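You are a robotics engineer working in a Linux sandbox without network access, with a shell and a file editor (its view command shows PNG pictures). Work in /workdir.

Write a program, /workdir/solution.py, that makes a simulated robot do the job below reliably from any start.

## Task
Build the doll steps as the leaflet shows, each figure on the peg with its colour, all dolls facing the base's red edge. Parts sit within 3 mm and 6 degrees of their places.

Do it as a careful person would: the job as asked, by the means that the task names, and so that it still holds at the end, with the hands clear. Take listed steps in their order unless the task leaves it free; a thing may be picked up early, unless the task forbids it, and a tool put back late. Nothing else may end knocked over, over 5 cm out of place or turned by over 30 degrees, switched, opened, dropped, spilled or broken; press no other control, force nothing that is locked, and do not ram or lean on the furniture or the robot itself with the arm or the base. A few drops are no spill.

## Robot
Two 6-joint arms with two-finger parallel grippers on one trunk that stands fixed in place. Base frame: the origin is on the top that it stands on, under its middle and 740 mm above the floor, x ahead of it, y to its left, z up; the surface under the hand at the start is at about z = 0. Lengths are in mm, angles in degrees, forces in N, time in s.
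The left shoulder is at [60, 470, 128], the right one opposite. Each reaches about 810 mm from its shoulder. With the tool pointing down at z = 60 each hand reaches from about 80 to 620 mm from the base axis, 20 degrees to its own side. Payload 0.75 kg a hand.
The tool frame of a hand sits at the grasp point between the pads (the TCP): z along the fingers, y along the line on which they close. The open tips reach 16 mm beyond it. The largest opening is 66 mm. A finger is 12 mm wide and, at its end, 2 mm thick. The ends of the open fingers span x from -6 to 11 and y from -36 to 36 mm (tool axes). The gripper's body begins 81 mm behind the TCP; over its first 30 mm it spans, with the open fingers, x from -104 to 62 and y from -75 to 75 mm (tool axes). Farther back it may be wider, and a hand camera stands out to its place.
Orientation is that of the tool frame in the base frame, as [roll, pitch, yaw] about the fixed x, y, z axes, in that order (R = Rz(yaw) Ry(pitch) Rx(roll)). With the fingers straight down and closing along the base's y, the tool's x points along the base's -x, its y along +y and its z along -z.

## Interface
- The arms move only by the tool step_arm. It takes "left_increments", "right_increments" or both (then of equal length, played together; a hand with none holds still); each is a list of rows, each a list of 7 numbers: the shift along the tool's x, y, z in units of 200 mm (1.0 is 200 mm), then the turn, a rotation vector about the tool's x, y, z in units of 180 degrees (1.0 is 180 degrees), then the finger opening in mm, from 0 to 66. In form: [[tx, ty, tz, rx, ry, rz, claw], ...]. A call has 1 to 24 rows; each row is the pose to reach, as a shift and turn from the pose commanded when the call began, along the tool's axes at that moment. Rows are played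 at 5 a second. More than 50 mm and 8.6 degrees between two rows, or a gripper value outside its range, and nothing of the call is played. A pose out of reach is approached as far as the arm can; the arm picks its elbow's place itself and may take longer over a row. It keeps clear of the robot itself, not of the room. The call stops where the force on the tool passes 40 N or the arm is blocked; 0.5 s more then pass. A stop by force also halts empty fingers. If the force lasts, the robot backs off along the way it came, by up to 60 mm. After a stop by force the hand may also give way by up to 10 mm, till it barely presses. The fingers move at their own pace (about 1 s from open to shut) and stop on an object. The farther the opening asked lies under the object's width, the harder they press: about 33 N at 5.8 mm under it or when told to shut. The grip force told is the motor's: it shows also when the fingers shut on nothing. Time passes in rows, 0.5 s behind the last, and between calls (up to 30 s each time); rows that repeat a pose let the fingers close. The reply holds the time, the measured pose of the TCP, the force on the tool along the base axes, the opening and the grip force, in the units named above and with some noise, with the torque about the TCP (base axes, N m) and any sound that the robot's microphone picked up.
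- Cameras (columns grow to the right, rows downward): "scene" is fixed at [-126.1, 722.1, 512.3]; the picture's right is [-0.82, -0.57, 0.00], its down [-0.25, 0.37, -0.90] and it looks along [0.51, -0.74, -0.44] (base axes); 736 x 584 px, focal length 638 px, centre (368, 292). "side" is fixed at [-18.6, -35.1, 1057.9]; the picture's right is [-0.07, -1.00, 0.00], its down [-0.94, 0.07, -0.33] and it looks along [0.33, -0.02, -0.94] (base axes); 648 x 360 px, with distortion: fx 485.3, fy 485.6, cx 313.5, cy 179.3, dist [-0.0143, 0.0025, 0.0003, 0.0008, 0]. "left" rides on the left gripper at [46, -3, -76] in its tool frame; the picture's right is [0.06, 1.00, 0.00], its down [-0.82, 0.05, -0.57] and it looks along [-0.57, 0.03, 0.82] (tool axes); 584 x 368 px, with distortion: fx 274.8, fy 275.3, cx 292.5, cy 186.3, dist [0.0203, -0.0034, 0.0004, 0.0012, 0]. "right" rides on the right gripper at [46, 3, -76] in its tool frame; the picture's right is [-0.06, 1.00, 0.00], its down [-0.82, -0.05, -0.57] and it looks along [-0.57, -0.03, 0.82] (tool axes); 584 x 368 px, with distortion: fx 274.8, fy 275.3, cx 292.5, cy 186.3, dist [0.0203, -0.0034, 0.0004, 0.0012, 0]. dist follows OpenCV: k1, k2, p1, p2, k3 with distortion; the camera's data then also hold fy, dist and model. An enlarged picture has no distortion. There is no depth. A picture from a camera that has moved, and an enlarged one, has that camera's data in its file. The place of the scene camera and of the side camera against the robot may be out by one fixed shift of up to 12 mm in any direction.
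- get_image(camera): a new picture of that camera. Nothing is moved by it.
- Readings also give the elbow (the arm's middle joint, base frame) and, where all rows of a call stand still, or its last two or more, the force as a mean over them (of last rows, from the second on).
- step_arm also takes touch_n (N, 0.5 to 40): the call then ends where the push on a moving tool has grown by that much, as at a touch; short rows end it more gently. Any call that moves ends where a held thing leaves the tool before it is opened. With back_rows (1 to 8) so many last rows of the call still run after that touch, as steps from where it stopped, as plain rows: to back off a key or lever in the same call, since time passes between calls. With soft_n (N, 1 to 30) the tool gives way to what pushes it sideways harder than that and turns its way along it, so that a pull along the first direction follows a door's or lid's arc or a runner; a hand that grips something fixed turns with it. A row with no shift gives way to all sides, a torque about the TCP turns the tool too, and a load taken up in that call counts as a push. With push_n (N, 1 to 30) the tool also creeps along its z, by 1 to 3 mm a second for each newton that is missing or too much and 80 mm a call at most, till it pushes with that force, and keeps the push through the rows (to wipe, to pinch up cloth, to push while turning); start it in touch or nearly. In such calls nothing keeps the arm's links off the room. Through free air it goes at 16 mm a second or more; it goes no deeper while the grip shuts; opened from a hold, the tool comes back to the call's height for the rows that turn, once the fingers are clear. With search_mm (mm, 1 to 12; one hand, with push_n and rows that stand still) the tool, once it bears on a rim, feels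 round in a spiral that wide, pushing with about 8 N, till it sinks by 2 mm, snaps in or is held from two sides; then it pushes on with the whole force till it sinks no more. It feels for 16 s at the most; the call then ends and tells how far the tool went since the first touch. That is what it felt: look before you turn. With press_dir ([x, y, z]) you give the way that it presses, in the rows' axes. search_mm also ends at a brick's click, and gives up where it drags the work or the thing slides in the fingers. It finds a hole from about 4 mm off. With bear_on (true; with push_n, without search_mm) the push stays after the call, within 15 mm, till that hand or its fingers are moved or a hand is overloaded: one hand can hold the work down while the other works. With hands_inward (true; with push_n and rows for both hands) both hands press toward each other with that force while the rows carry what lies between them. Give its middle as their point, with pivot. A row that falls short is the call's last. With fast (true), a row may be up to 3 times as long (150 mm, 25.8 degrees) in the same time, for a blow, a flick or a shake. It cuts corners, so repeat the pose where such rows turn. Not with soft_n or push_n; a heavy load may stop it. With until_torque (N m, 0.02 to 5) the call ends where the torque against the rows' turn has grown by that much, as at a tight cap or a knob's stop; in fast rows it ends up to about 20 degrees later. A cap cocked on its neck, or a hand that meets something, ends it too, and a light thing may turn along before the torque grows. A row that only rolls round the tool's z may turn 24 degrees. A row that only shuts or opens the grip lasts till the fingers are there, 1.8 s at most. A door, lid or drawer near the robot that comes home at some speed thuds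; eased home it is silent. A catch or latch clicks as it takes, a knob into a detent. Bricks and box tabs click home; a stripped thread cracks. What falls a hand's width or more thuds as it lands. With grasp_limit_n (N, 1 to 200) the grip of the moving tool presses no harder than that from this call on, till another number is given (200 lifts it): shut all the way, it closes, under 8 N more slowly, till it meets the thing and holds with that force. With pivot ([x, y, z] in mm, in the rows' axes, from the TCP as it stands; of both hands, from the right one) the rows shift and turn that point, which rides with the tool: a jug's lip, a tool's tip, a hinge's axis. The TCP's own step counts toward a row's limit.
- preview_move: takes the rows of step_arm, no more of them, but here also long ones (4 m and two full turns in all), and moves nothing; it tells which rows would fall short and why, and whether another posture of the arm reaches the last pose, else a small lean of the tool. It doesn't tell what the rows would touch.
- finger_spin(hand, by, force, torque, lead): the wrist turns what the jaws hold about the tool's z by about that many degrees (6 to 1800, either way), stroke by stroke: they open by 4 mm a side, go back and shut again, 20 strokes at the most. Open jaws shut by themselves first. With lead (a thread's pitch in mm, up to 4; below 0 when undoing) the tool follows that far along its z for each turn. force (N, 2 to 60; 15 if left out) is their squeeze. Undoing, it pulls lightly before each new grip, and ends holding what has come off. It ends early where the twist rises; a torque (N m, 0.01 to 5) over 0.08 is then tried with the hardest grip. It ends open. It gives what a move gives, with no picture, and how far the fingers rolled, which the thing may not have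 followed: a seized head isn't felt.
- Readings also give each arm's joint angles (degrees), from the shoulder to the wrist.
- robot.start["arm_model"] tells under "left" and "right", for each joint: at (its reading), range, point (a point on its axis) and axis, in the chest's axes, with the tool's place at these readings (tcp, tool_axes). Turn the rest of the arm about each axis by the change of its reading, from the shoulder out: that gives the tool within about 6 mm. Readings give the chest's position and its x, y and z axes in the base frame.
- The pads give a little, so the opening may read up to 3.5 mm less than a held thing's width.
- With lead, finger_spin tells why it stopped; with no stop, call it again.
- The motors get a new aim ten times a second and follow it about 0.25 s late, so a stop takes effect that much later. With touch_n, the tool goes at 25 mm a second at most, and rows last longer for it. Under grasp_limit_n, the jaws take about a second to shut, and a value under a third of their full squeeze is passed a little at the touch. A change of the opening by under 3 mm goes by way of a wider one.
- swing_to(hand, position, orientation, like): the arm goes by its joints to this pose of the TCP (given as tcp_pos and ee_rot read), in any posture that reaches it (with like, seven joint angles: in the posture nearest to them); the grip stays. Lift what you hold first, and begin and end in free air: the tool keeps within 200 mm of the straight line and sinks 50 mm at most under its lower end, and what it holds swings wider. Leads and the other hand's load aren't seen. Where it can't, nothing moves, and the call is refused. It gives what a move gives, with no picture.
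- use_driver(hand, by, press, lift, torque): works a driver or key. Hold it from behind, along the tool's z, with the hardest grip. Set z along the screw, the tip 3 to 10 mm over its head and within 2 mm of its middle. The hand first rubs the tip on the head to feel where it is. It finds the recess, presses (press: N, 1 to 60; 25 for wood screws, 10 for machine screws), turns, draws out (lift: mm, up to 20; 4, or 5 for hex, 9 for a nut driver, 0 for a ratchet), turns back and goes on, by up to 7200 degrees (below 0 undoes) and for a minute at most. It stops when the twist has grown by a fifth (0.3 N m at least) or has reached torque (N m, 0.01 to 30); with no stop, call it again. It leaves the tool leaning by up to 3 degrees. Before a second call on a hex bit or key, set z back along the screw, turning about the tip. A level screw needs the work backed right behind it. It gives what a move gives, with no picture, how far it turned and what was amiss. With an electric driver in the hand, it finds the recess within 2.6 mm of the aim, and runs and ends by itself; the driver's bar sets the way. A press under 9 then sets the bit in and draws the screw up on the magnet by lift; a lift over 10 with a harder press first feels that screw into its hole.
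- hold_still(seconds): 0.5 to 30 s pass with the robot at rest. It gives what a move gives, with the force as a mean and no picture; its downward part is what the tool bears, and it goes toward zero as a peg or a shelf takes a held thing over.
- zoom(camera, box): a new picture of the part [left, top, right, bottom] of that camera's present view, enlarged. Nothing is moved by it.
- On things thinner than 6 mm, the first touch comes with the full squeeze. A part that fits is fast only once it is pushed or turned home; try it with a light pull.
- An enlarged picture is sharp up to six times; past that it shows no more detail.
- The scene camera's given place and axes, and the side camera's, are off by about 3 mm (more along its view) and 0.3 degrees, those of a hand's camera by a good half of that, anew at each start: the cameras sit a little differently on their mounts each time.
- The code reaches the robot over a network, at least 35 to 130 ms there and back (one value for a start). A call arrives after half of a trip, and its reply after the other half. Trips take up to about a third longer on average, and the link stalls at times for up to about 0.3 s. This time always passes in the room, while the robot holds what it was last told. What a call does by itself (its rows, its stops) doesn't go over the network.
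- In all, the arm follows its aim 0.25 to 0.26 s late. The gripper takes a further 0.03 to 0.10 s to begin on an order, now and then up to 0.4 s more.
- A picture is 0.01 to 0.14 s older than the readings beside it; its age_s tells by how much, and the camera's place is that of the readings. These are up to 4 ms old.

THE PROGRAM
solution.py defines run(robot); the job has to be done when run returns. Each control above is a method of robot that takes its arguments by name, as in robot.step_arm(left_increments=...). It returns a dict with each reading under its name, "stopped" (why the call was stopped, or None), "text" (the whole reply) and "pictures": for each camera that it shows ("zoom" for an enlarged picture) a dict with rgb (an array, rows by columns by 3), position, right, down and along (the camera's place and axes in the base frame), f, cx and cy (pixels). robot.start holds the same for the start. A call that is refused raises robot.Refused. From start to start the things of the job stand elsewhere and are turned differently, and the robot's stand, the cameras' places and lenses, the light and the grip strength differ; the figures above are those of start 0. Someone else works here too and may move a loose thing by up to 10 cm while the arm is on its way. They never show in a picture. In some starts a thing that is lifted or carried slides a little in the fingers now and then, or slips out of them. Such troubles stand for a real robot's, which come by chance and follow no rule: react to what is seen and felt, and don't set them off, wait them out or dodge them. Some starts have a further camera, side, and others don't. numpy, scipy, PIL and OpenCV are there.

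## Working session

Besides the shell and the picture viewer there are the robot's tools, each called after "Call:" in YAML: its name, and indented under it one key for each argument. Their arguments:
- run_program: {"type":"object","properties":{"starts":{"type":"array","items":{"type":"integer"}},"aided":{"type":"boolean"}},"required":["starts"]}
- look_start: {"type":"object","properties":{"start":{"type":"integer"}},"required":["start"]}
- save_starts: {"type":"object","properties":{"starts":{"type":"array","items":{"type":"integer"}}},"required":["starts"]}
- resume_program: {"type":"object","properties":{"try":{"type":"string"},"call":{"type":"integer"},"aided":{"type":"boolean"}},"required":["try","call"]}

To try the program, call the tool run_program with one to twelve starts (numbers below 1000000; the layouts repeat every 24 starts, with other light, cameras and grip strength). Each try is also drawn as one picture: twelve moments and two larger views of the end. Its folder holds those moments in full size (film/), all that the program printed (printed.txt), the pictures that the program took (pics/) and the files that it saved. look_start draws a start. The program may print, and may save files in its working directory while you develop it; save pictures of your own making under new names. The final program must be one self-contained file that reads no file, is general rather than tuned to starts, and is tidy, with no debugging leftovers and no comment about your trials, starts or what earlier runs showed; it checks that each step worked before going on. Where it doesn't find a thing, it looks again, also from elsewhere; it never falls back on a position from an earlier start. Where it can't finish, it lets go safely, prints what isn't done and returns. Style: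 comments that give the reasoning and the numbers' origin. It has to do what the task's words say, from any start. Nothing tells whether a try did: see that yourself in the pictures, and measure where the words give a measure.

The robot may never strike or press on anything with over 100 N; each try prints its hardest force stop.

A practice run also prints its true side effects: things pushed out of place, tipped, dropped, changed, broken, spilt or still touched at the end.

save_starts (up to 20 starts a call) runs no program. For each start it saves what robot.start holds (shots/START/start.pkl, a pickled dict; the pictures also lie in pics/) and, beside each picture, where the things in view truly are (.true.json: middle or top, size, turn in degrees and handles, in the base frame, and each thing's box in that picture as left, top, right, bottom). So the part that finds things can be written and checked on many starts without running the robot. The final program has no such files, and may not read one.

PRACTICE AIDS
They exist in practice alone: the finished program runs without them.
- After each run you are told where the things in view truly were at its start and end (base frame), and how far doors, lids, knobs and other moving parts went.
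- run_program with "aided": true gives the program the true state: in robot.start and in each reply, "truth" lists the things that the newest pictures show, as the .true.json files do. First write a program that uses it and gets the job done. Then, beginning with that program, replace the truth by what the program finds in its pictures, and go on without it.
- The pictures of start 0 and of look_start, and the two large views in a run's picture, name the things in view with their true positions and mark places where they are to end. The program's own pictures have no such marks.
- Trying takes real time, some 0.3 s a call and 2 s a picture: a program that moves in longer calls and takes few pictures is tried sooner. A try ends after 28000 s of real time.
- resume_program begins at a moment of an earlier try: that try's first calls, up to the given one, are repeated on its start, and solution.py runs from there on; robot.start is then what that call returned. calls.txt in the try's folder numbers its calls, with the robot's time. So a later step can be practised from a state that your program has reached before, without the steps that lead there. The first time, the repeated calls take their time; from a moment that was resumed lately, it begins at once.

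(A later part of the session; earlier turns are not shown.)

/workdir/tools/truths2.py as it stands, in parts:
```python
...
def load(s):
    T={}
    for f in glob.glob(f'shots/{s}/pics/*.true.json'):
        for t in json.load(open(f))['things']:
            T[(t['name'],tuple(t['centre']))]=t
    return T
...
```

View /workdir/view/b.png

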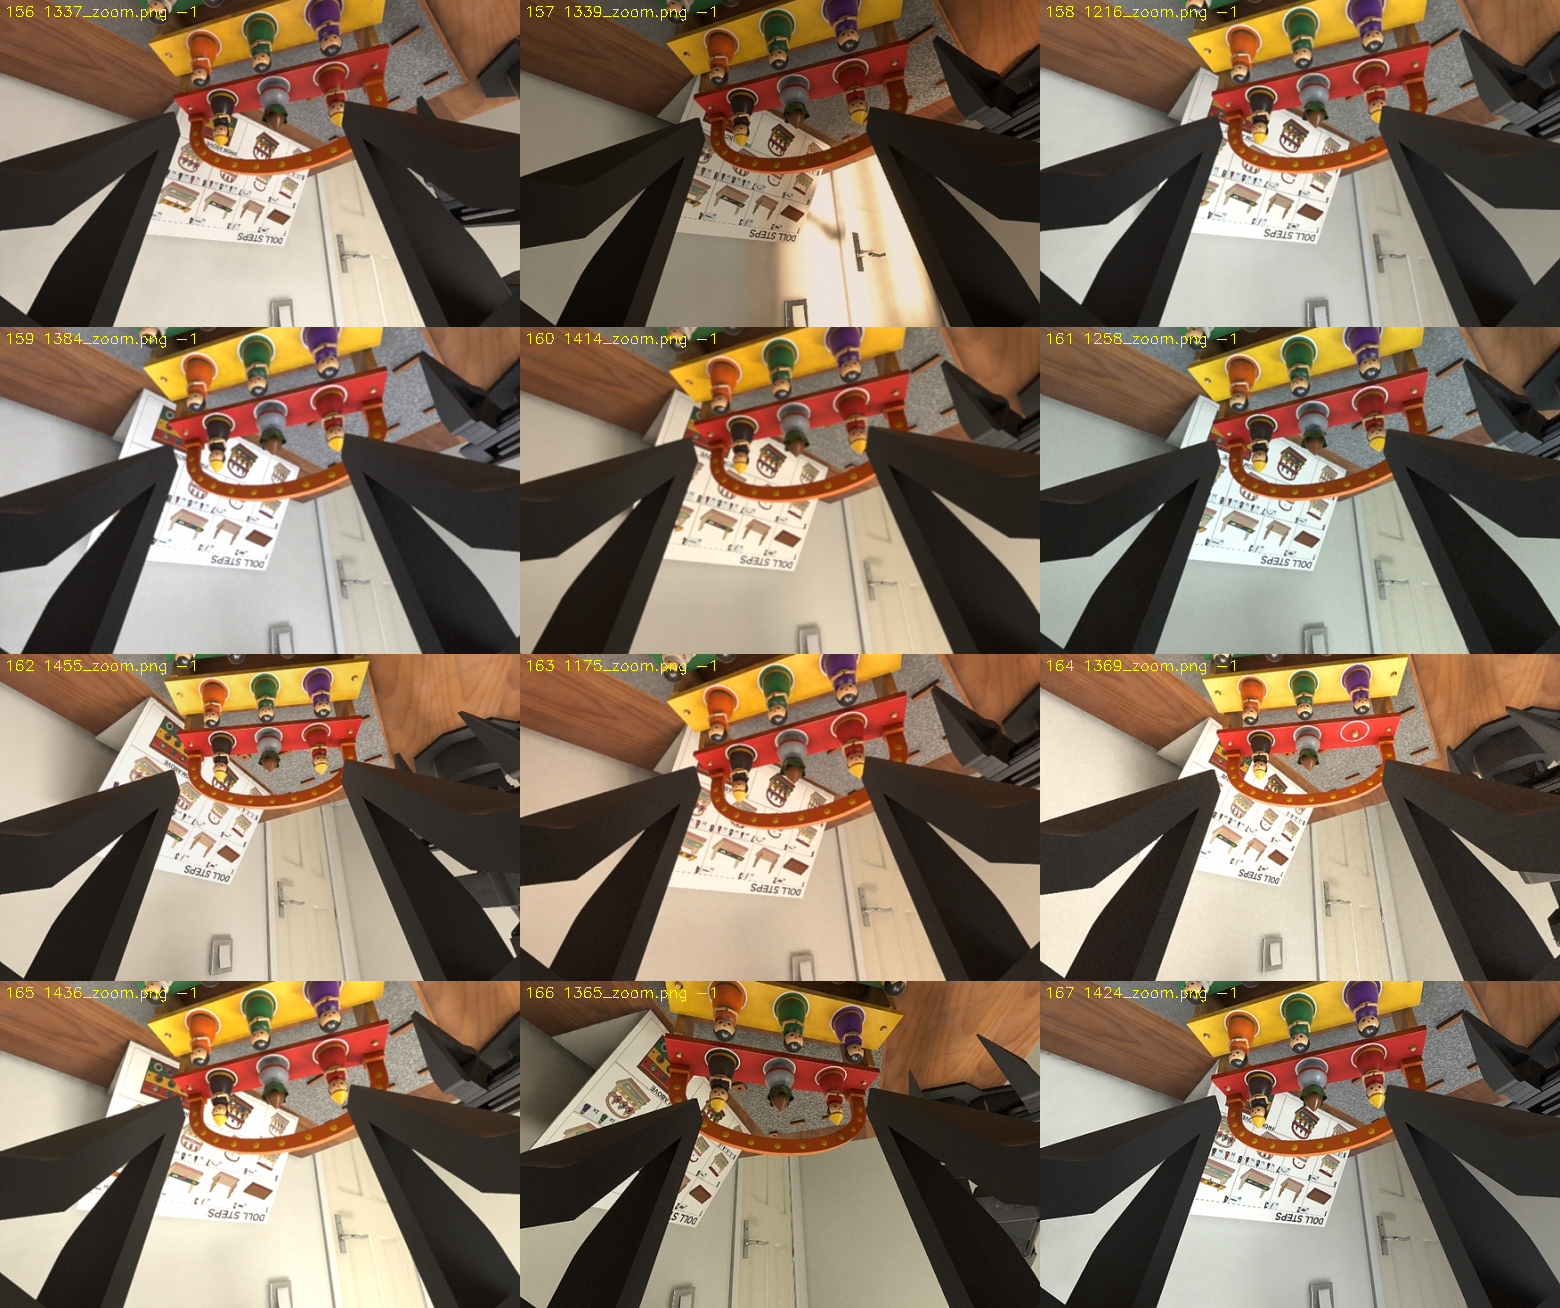

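View /workdir/view/a.png

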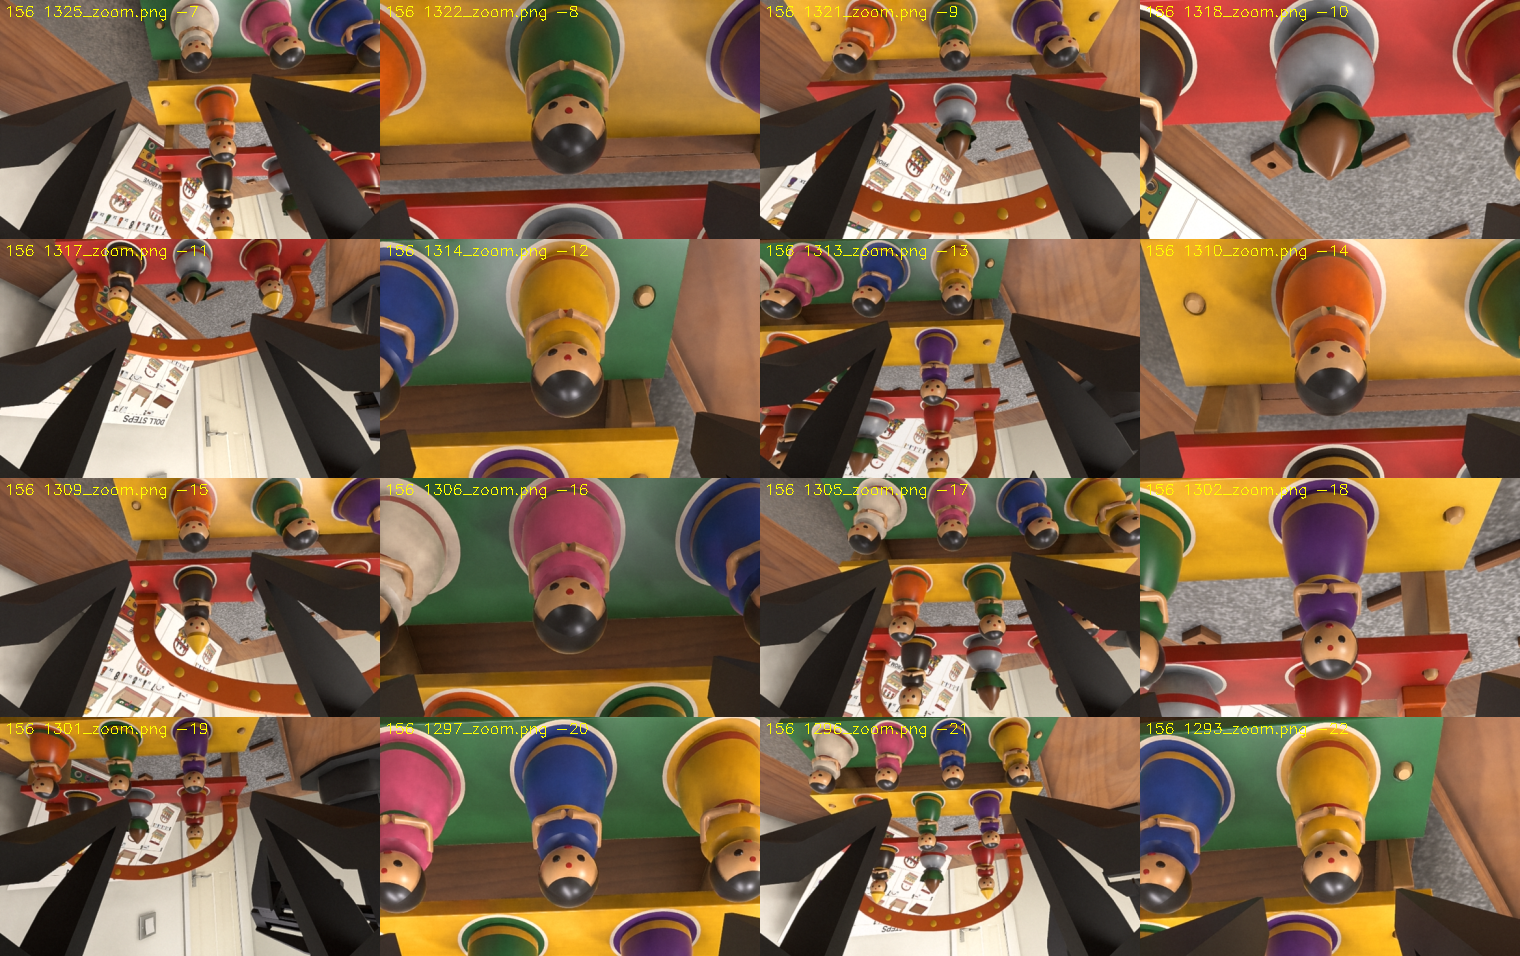

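```bash
cd /workdir; ls runs | grep -E "start(20|44|68|92|116|140|164)$"; ls shots | tr '\n' ' '; grep -n -i -E "foot|feet" src/*.py | head -30
```

```text
010_start20
020_start20
021_start44
022_start44
024_start68
025_start92
026_start92
027_start92
028_start92
029_start20
030_start92
036_start164
0 1 10 11 12 13 14 15 16 17 18 19 2 20 21 22 23 3 4 5 6 7 8 9 src/c_arm.py:53:    """Where the robot's own guard stops a hand, as preview_move tells it: by the trunk and the arms' feet."""
src/e_parts.py:111:    """In the base frame: the tables, the wall behind them, the camera pole and the arms' own feet.
src/k_plan.py:9:            # Tilted back and gripping with the fingertips, the hand gets nearest to its own foot.
src/k_plan.py:16:    # From above, with the fingertips. Fingers that point to its foot can stand it up: at the best tilt, the
src/k_plan.py:103:    def by_the_foot(self, points):
src/k_plan.py:104:        """Whether figures at these points are so near the right arm's foot that the guard may bar the hand."""
src/k_plan.py:111:        return (swept < 45 + spare) | (apply(inv(self.site()), points)[:, 1] > -135 - spare) | self.by_the_foot(points)
src/k_plan.py:130:        # A figure by the arm's foot may have to be pushed out, which takes room.
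src/k_plan.py:132:            good &= ~self.by_the_foot(other.middle) | (np.linalg.norm(xy - other.middle[:2], axis=1) > 220)
src/k_plan.py:239:        """A held side's pose behind a figure, and the level push that takes the figure off the arm's foot.
src/k_plan.py:264:                # Though it looks slimmer, the foot is solid about as far out as the guard keeps the hand off it.
src/l_job.py:158:            # Had it caught on the foot's housing by now, the side would have turned in the fingers.
src/l_job.py:172:        """The robot keeps its hand off its own foot, so a figure that is still there is pushed out with a side."""
src/l_job.py:174:            # Nothing gets behind a figure that is on the foot itself.
src/l_job.py:176:            if figure in self.things and beside and self.by_the_foot(figure.middle):
```

View /workdir/runs/036_start164/film.png

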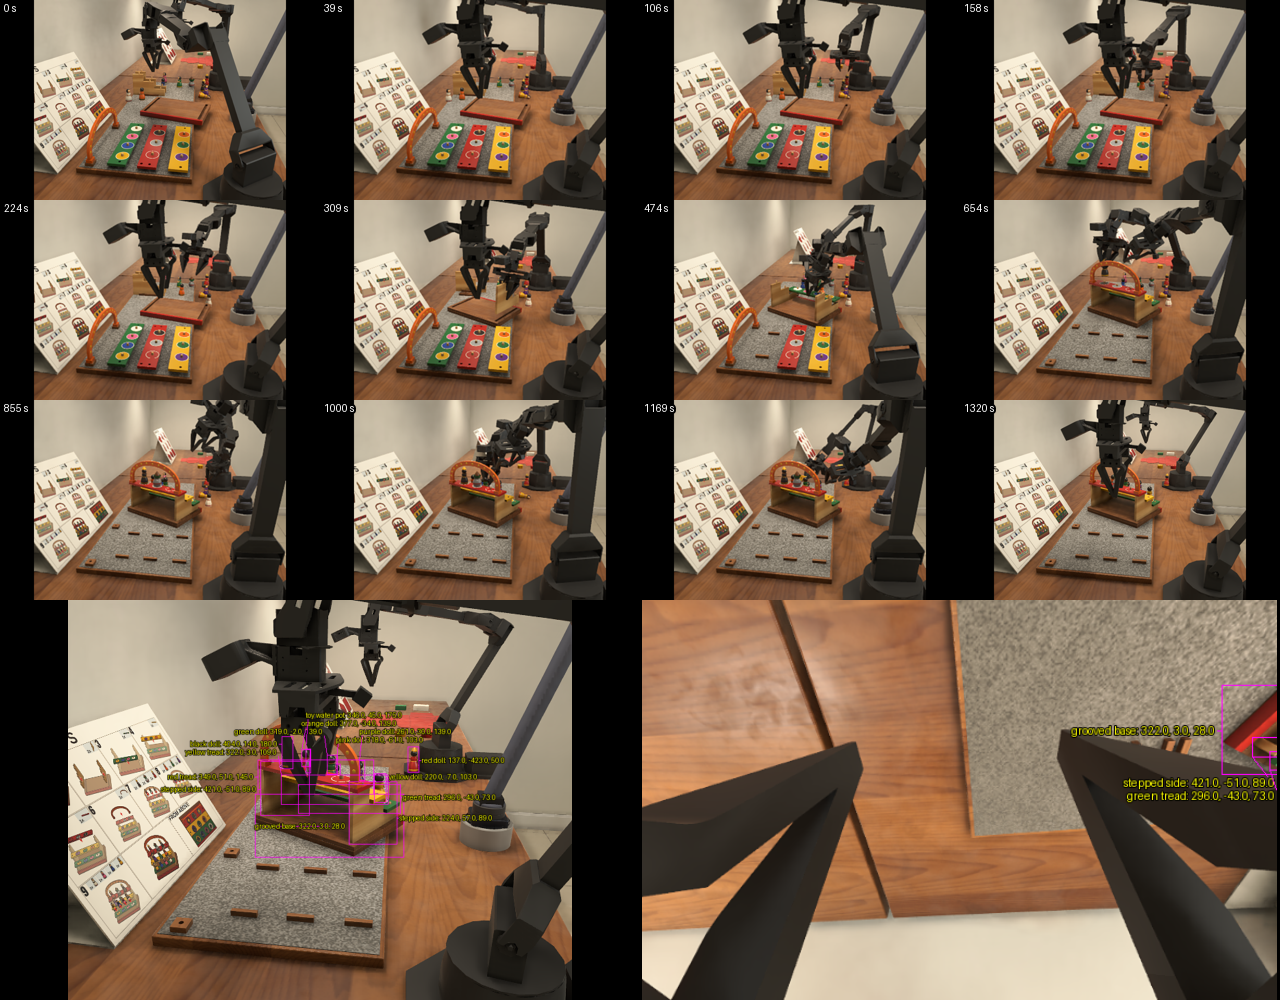

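```bash
cd /workdir; python3 - <<'E'
import json,glob,numpy as np,cv2,os
P=np.array([137,-424,50.])
best=[]
for f in glob.glob('runs/036_start164/pics/*.json'):
    if 'true' in f: continue
    j=json.load(open(f))
    try:
        p=np.array(j['position']);r=np.array(j['right']);d=np.array(j['down']);a=np.array(j['along'])
    except KeyError:
        print(j.keys());break
    v=P-p;z=v@a
    if z<=0: continue
    u=j['cx']+j['f']*(v@r)/z;w=j['cy']+j['f']*(v@d)/z
    if 60<u<2*j['cx']-60 and 50<w<2*j['cy']-50: best.append((j['f']/z,f,u,w))
best.sort(reverse=True)
ims=[]
for s,f,u,w in best[:6]:
    print(round(s,2),f,round(u),round(w))
    I=cv2.imread(f.replace('.json','.png'));cv2.circle(I,(int(u),int(w)),4,(0,255,0),1);ims.append(cv2.resize(I,(520,328)))
cv2.imwrite('view/a.png',np.vstack([np.hstack(ims[:3]),np.hstack(ims[3:6])]))
E
```

```text
4.6 runs/036_start164/pics/056_zoom.json 299 184
4.5 runs/036_start164/pics/064_zoom.json 312 181
4.46 runs/036_start164/pics/1341_zoom.json 314 183
4.45 runs/036_start164/pics/1359_zoom.json 313 182
4.41 runs/036_start164/pics/786_zoom.json 300 183
4.41 runs/036_start164/pics/794_zoom.json 313 187
```

View /workdir/view/a.png

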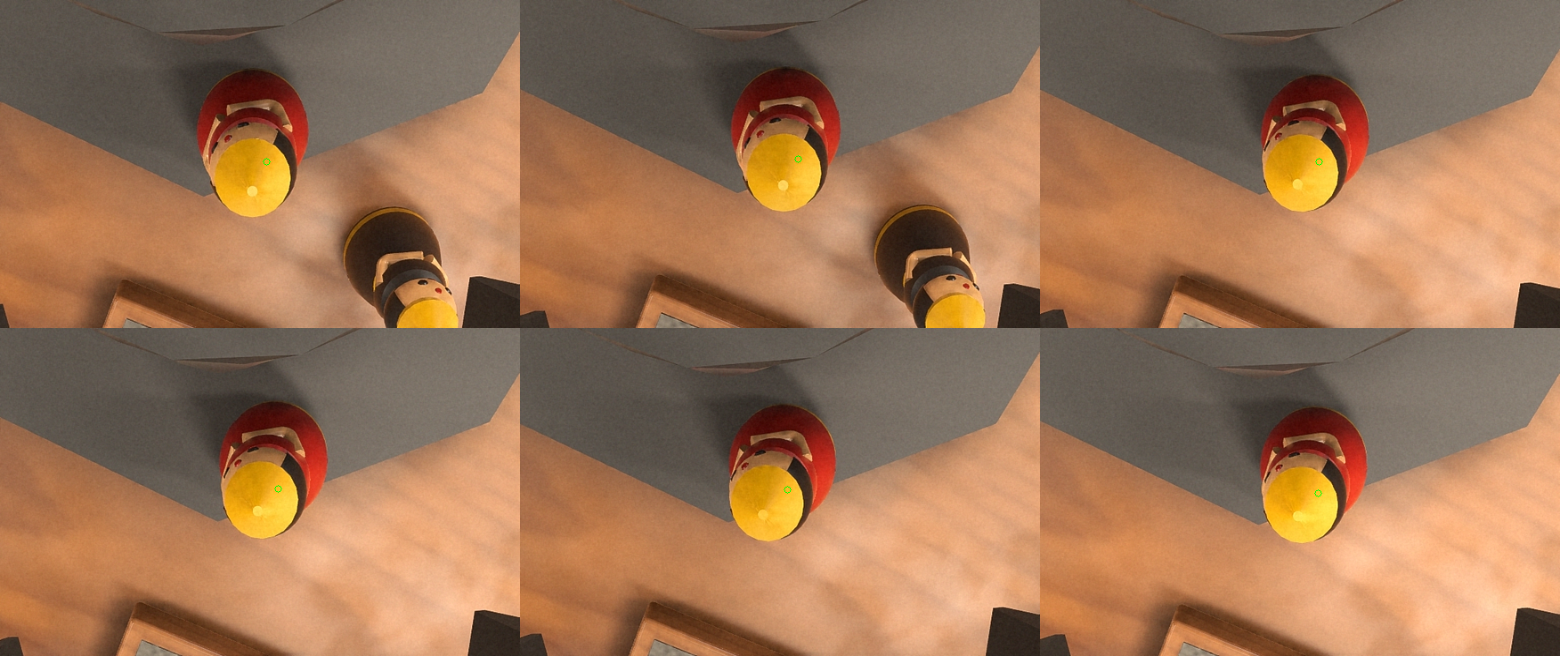

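```bash
cd /workdir; grep -n "#" solution.py | grep -v -- "-----" | sed 's/^\([0-9]*\): */\1 /' | cut -c1-170
```

```text
32 # Poses: 4 x 4 matrices, lengths in mm, angles in radians (DEG converts).
116 # Shapes: unions of boxes and upright cone sections. One model serves to predict the edges
117 # that a camera sees, to tell what hides what, and to keep the hands clear.
314 # The arms. Link lengths and joint ranges are those of robot.start["arm_model"]; the
315 # ranges are drawn in by a few degrees, so that the soft joints never lean on a stop.
321 # What may be wrong between the readings and the camera: six joint zeros, the camera's
322 # seat, the joints' give under their load (per N m), and the seat of the whole arm.
325 # How far each joint comes to rest from its aim, by friction and sag, and how much more per N m of
326 # its load: after it has turned toward lower angles, and after it has turned toward higher ones.
329 # A joint that rests farther from its aim than this is blocked; the wrist is the softest.
331 # The hand as balls (x, y, z, radius) in the tool frame; a finger's y counts from its pad.
338 # T is the tool's pose in the part's frame; width is what the shut fingers should read, and they
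339 # come down opened to opening. A round part is first thought of as turned by spin about its axis.
486 # A row may move 50 mm and turn 8.6 degrees.
588 # A channel at the top of the camera's range may truly be as bright as the paint would have it.
609 # The golden ratio thins the points evenly, however long an edge looks.
615 # Four rays across the edge: it has to be in front, part two different surfaces, and
616 # have no other edge within two pixels that would blur into it.
635 # The mean of five parallel lines quiets the grain of the felt and of the camera.
649 # At its very outline a glossy thing mirrors the room, so its paint may show only farther in.
650 # The round figures also take on the colours of what they stand on.
655 # Where a line crosses many edges, finding one of them says little.
674 # Neighbouring points share their errors (light, blur), so each counts for less.
761 # The kit, as measured in enlarged pictures. Each part's frame has its origin in the middle
762 # of its underside, x to the right as one faces the steps, y to the back and z up.
766 # A doll's head is a ball, with hair beyond HAIRLINE from the nose, and spots (azimuth, height, radius).
775 # Where the tray's racks hold the parts, in the tray's frame.
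829 # The arms, which the model lacks, hide the outline from the waist to the shoulders.
834 # The collar of leaves is lobed, so its outline says nothing, and the belly and the coconut show through.
879 # Corners of a finger and of its carriage, 1 mm too large; y counts from the pad.
882 # Three stretches of a fingertip's outline as the hand's camera sees it: its back, its end and its pad.
924 # With a dark thing behind a finger in every view the outline doesn't fit; then the given place stays.
936 # Pictures are sharp up to six times; more than four adds little but lag to the fit.
946 # The hand's own fingers and their carriages, and the other arm, hide things.
973 # What the model leaves unexplained is about 1 mm and a quarter degree.
993 # In a new posture an arm can be a centimetre out, more than the filter expects, and the model
994 # may then lock on to a neighbouring edge. So a poor match is sought again, three times as widely.
1018 # Finding a part anew. Each pixel gives the odds that it shows a certain paint rather than
1019 # what is known to lie behind it; a pose is as good as the odds summed over the part's skin.
1038 # The wooden table throws warm light on things, and gloss adds white.
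1069 # The scene is a few pixels out, so near a border either side's colours are expected.
1086 # A point counts by the area that it takes up in the picture, and not at all near the outline.
1115 # A figure sinks over a peg.
1126 # Drawn in a little, so that a part does not seem to rest on what is merely beside it.
1151 # A pose that fits well should beat one that fits loosely in more views.
1154 # First guesses put a random point of the skin on the ray of a pixel that has its paint.
1162 # It lies before what the ray would hit; how far before follows from the ground beneath it.
1172 # The best of each way of lying then climb on their own, in ever smaller random steps.
1181 # One whose points lie within a tenth of the part's size of a better one's adds nothing.
1206 # Even in shade, skin is yellower than hair by 35 grey levels; low down, the hair mirrors the dress.
1209 # Only the back of the head in view leaves a wide range of turns equally good.
1212 # The eyes, the bindi and the mouth are darker than the skin round them, and sharper marks.
1239 # Things can be seen and hit; a fog is only a space in which something unseen may stand.
1306 # Near an end that is itself tight, less room will do.
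1377 # Short rows at both ends of a leg ease the hand off and in, and keep corners tight.
1434 # A stubborn joint is not worth more than a few tries, so the demand eases.
1474 # A part goes depth mm down into its joint, once its marks are within across mm of their places.
1475 # The other hand's camera sees that best when it looks along watch (degrees from the part's x).
1481 # A side has half a millimetre of play each way and no taper. It enters with its front end dipped, 2 mm short
1482 # of the groove's end, and is slid up to that before it is levelled; its rear end is 6 mm higher till then.
1484 # The hand comes in from, and goes back by, so many mm along its fingers.
1486 # A part is lifted so many mm straight up, which clears the racks, the pegs and the tray's rim.
1497 # The share of its edge points that a picture has to bear out; black hair hides some.
1524 # The joints have half a millimetre of play, in which the upright parts can lean.
1562 # A held part may show only edge-on; while the fingers have not shut, it is still between them.
1573 # A look at the back of the head does not replace a good one at the face that agrees with it.
1592 # Someone may have moved the part while the hand came down.
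1599 # A doll's folded arms add up to 5 mm to its waist; the thinnest hold on any part reads 7 mm.
1602 # Shutting centres the part between the pads.
1640 # The soft joints take up the last millimetre, so the part is down before it is let go.
1669 # A tread comes down a little in front of its place, clear of the next step's riser.
1691 # The shoulder alone takes the part past the rim; from there the joint guides it.
1701 # What made it miss may do so again, so the next try aims a little to the other side.
1710 # Hand poses (x, y, z, heading, tilt) whose pictures together show the table as far as the arms reach.
1716 # Places beyond that, to which a figure may roll.
1718 # The ways a part can lie: turns about its x and y, and how far each may vary (degrees).
1771 # The pale wall and the leaflet share that tint; the felt is the darker third.
1794 # The first round teaches the filter; the others place each view with all that it has learnt.
1827 # The surest is settled first, and its pixels then speak for no other.
1846 # Figures have one shape and colours of their own, so a strong score narrows the choice to one place.
1851 # Colours alone can mistake a part's ends, or one wood for another, so the edges have most of the say.
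1854 # The felt's grain alone bears out up to a quarter of any outline.
1889 # What has not been found may still be in the way.
1911 # A part is moved by 100 mm at the most; one that falls mostly stays as near.
1949 # If it has not moved after all, its edges merely show badly in this light.
1967 # A doll is taken by its head, the pot by its belly; at 25 degrees the camera sees the face.
1969 # Tilted back and gripping with the fingertips, the hand gets nearest to its own foot.
1976 # From above, with the fingertips. Fingers that point to its foot can stand it up: at the best tilt, the
1977 # hand's housing clears the ground while the figure lies, and the camera does when it stands.
1978 # A doll is taken by the waist, or by the hem where something else is close to that.
1992 # Rolled a little, the palm keeps off the arch in the next rack. Off its rack, the grip is shallower.
1997 # If no finger fits beside it, the tips take a peg near its middle, 1 mm above the board.
2014 # Each is a point, the way of the fingers, the line on which they close, and the width there.
2041 # Half the base's diagonal, 158 mm, fits between the racks only round this point of the tray.
2087 # At 330 mm from its shoulder, the right hand can come from nearly all sides.
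2090 # A figure by the arm's foot may have to be pushed out, which takes room.
2121 # It may roll a little when let go, so the grasp has to work at other headings too.
2125 # Chance has a say, so that a figure is not laid on the same place for ever.
2194 # Little swinging of the part, and a taker that looks down, as it was calibrated.
2208 # The figure must not be jammed against anything, such as the tray's rim.
2213 # The side's end reaches past the figure's middle. Its other end may be raised, over the neighbours.
2224 # Though it looks slimmer, the foot is solid about as far out as the guard keeps the hand off it.
2254 # For each part in the leaflet's order: what carries it, and its place on that.
2265 # A tread goes by the pegs of the two sides, which have some play in their grooves.
2299 # Fingertips that reach below a lying figure have to let it go a little above the ground.
2303 # The sides' and the arch's racks are as tight as their joints.
2330 # If figures hem the part in, they are moved first; if they are stuck too, they may be brushed.
2334 # Six grasps are tried at the most, and none that is much like one that failed.
2396 # Had it caught on the foot's housing by now, the side would have turned in the fingers.
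2411 # Nothing gets behind a figure that is on the foot itself.
2436 # The wrist and the pads give under the felt's drag, so the hand aims past the end by what is missing.
2459 # An upright part that this hand can't seat is better taken anew from its rack than handed over.
2519 # What was twice out of reach or out of sight will be so a third time.
2539 # A tread can't be taken off again under all that it carries, but the arch can.
2551 # With the sides out of their rack, the figures that stood behind them can be reached.
2555 # Figures stand each for itself; all else carries what follows.
2558 # A later move may have brushed something, or a figure may have fallen on it.
```

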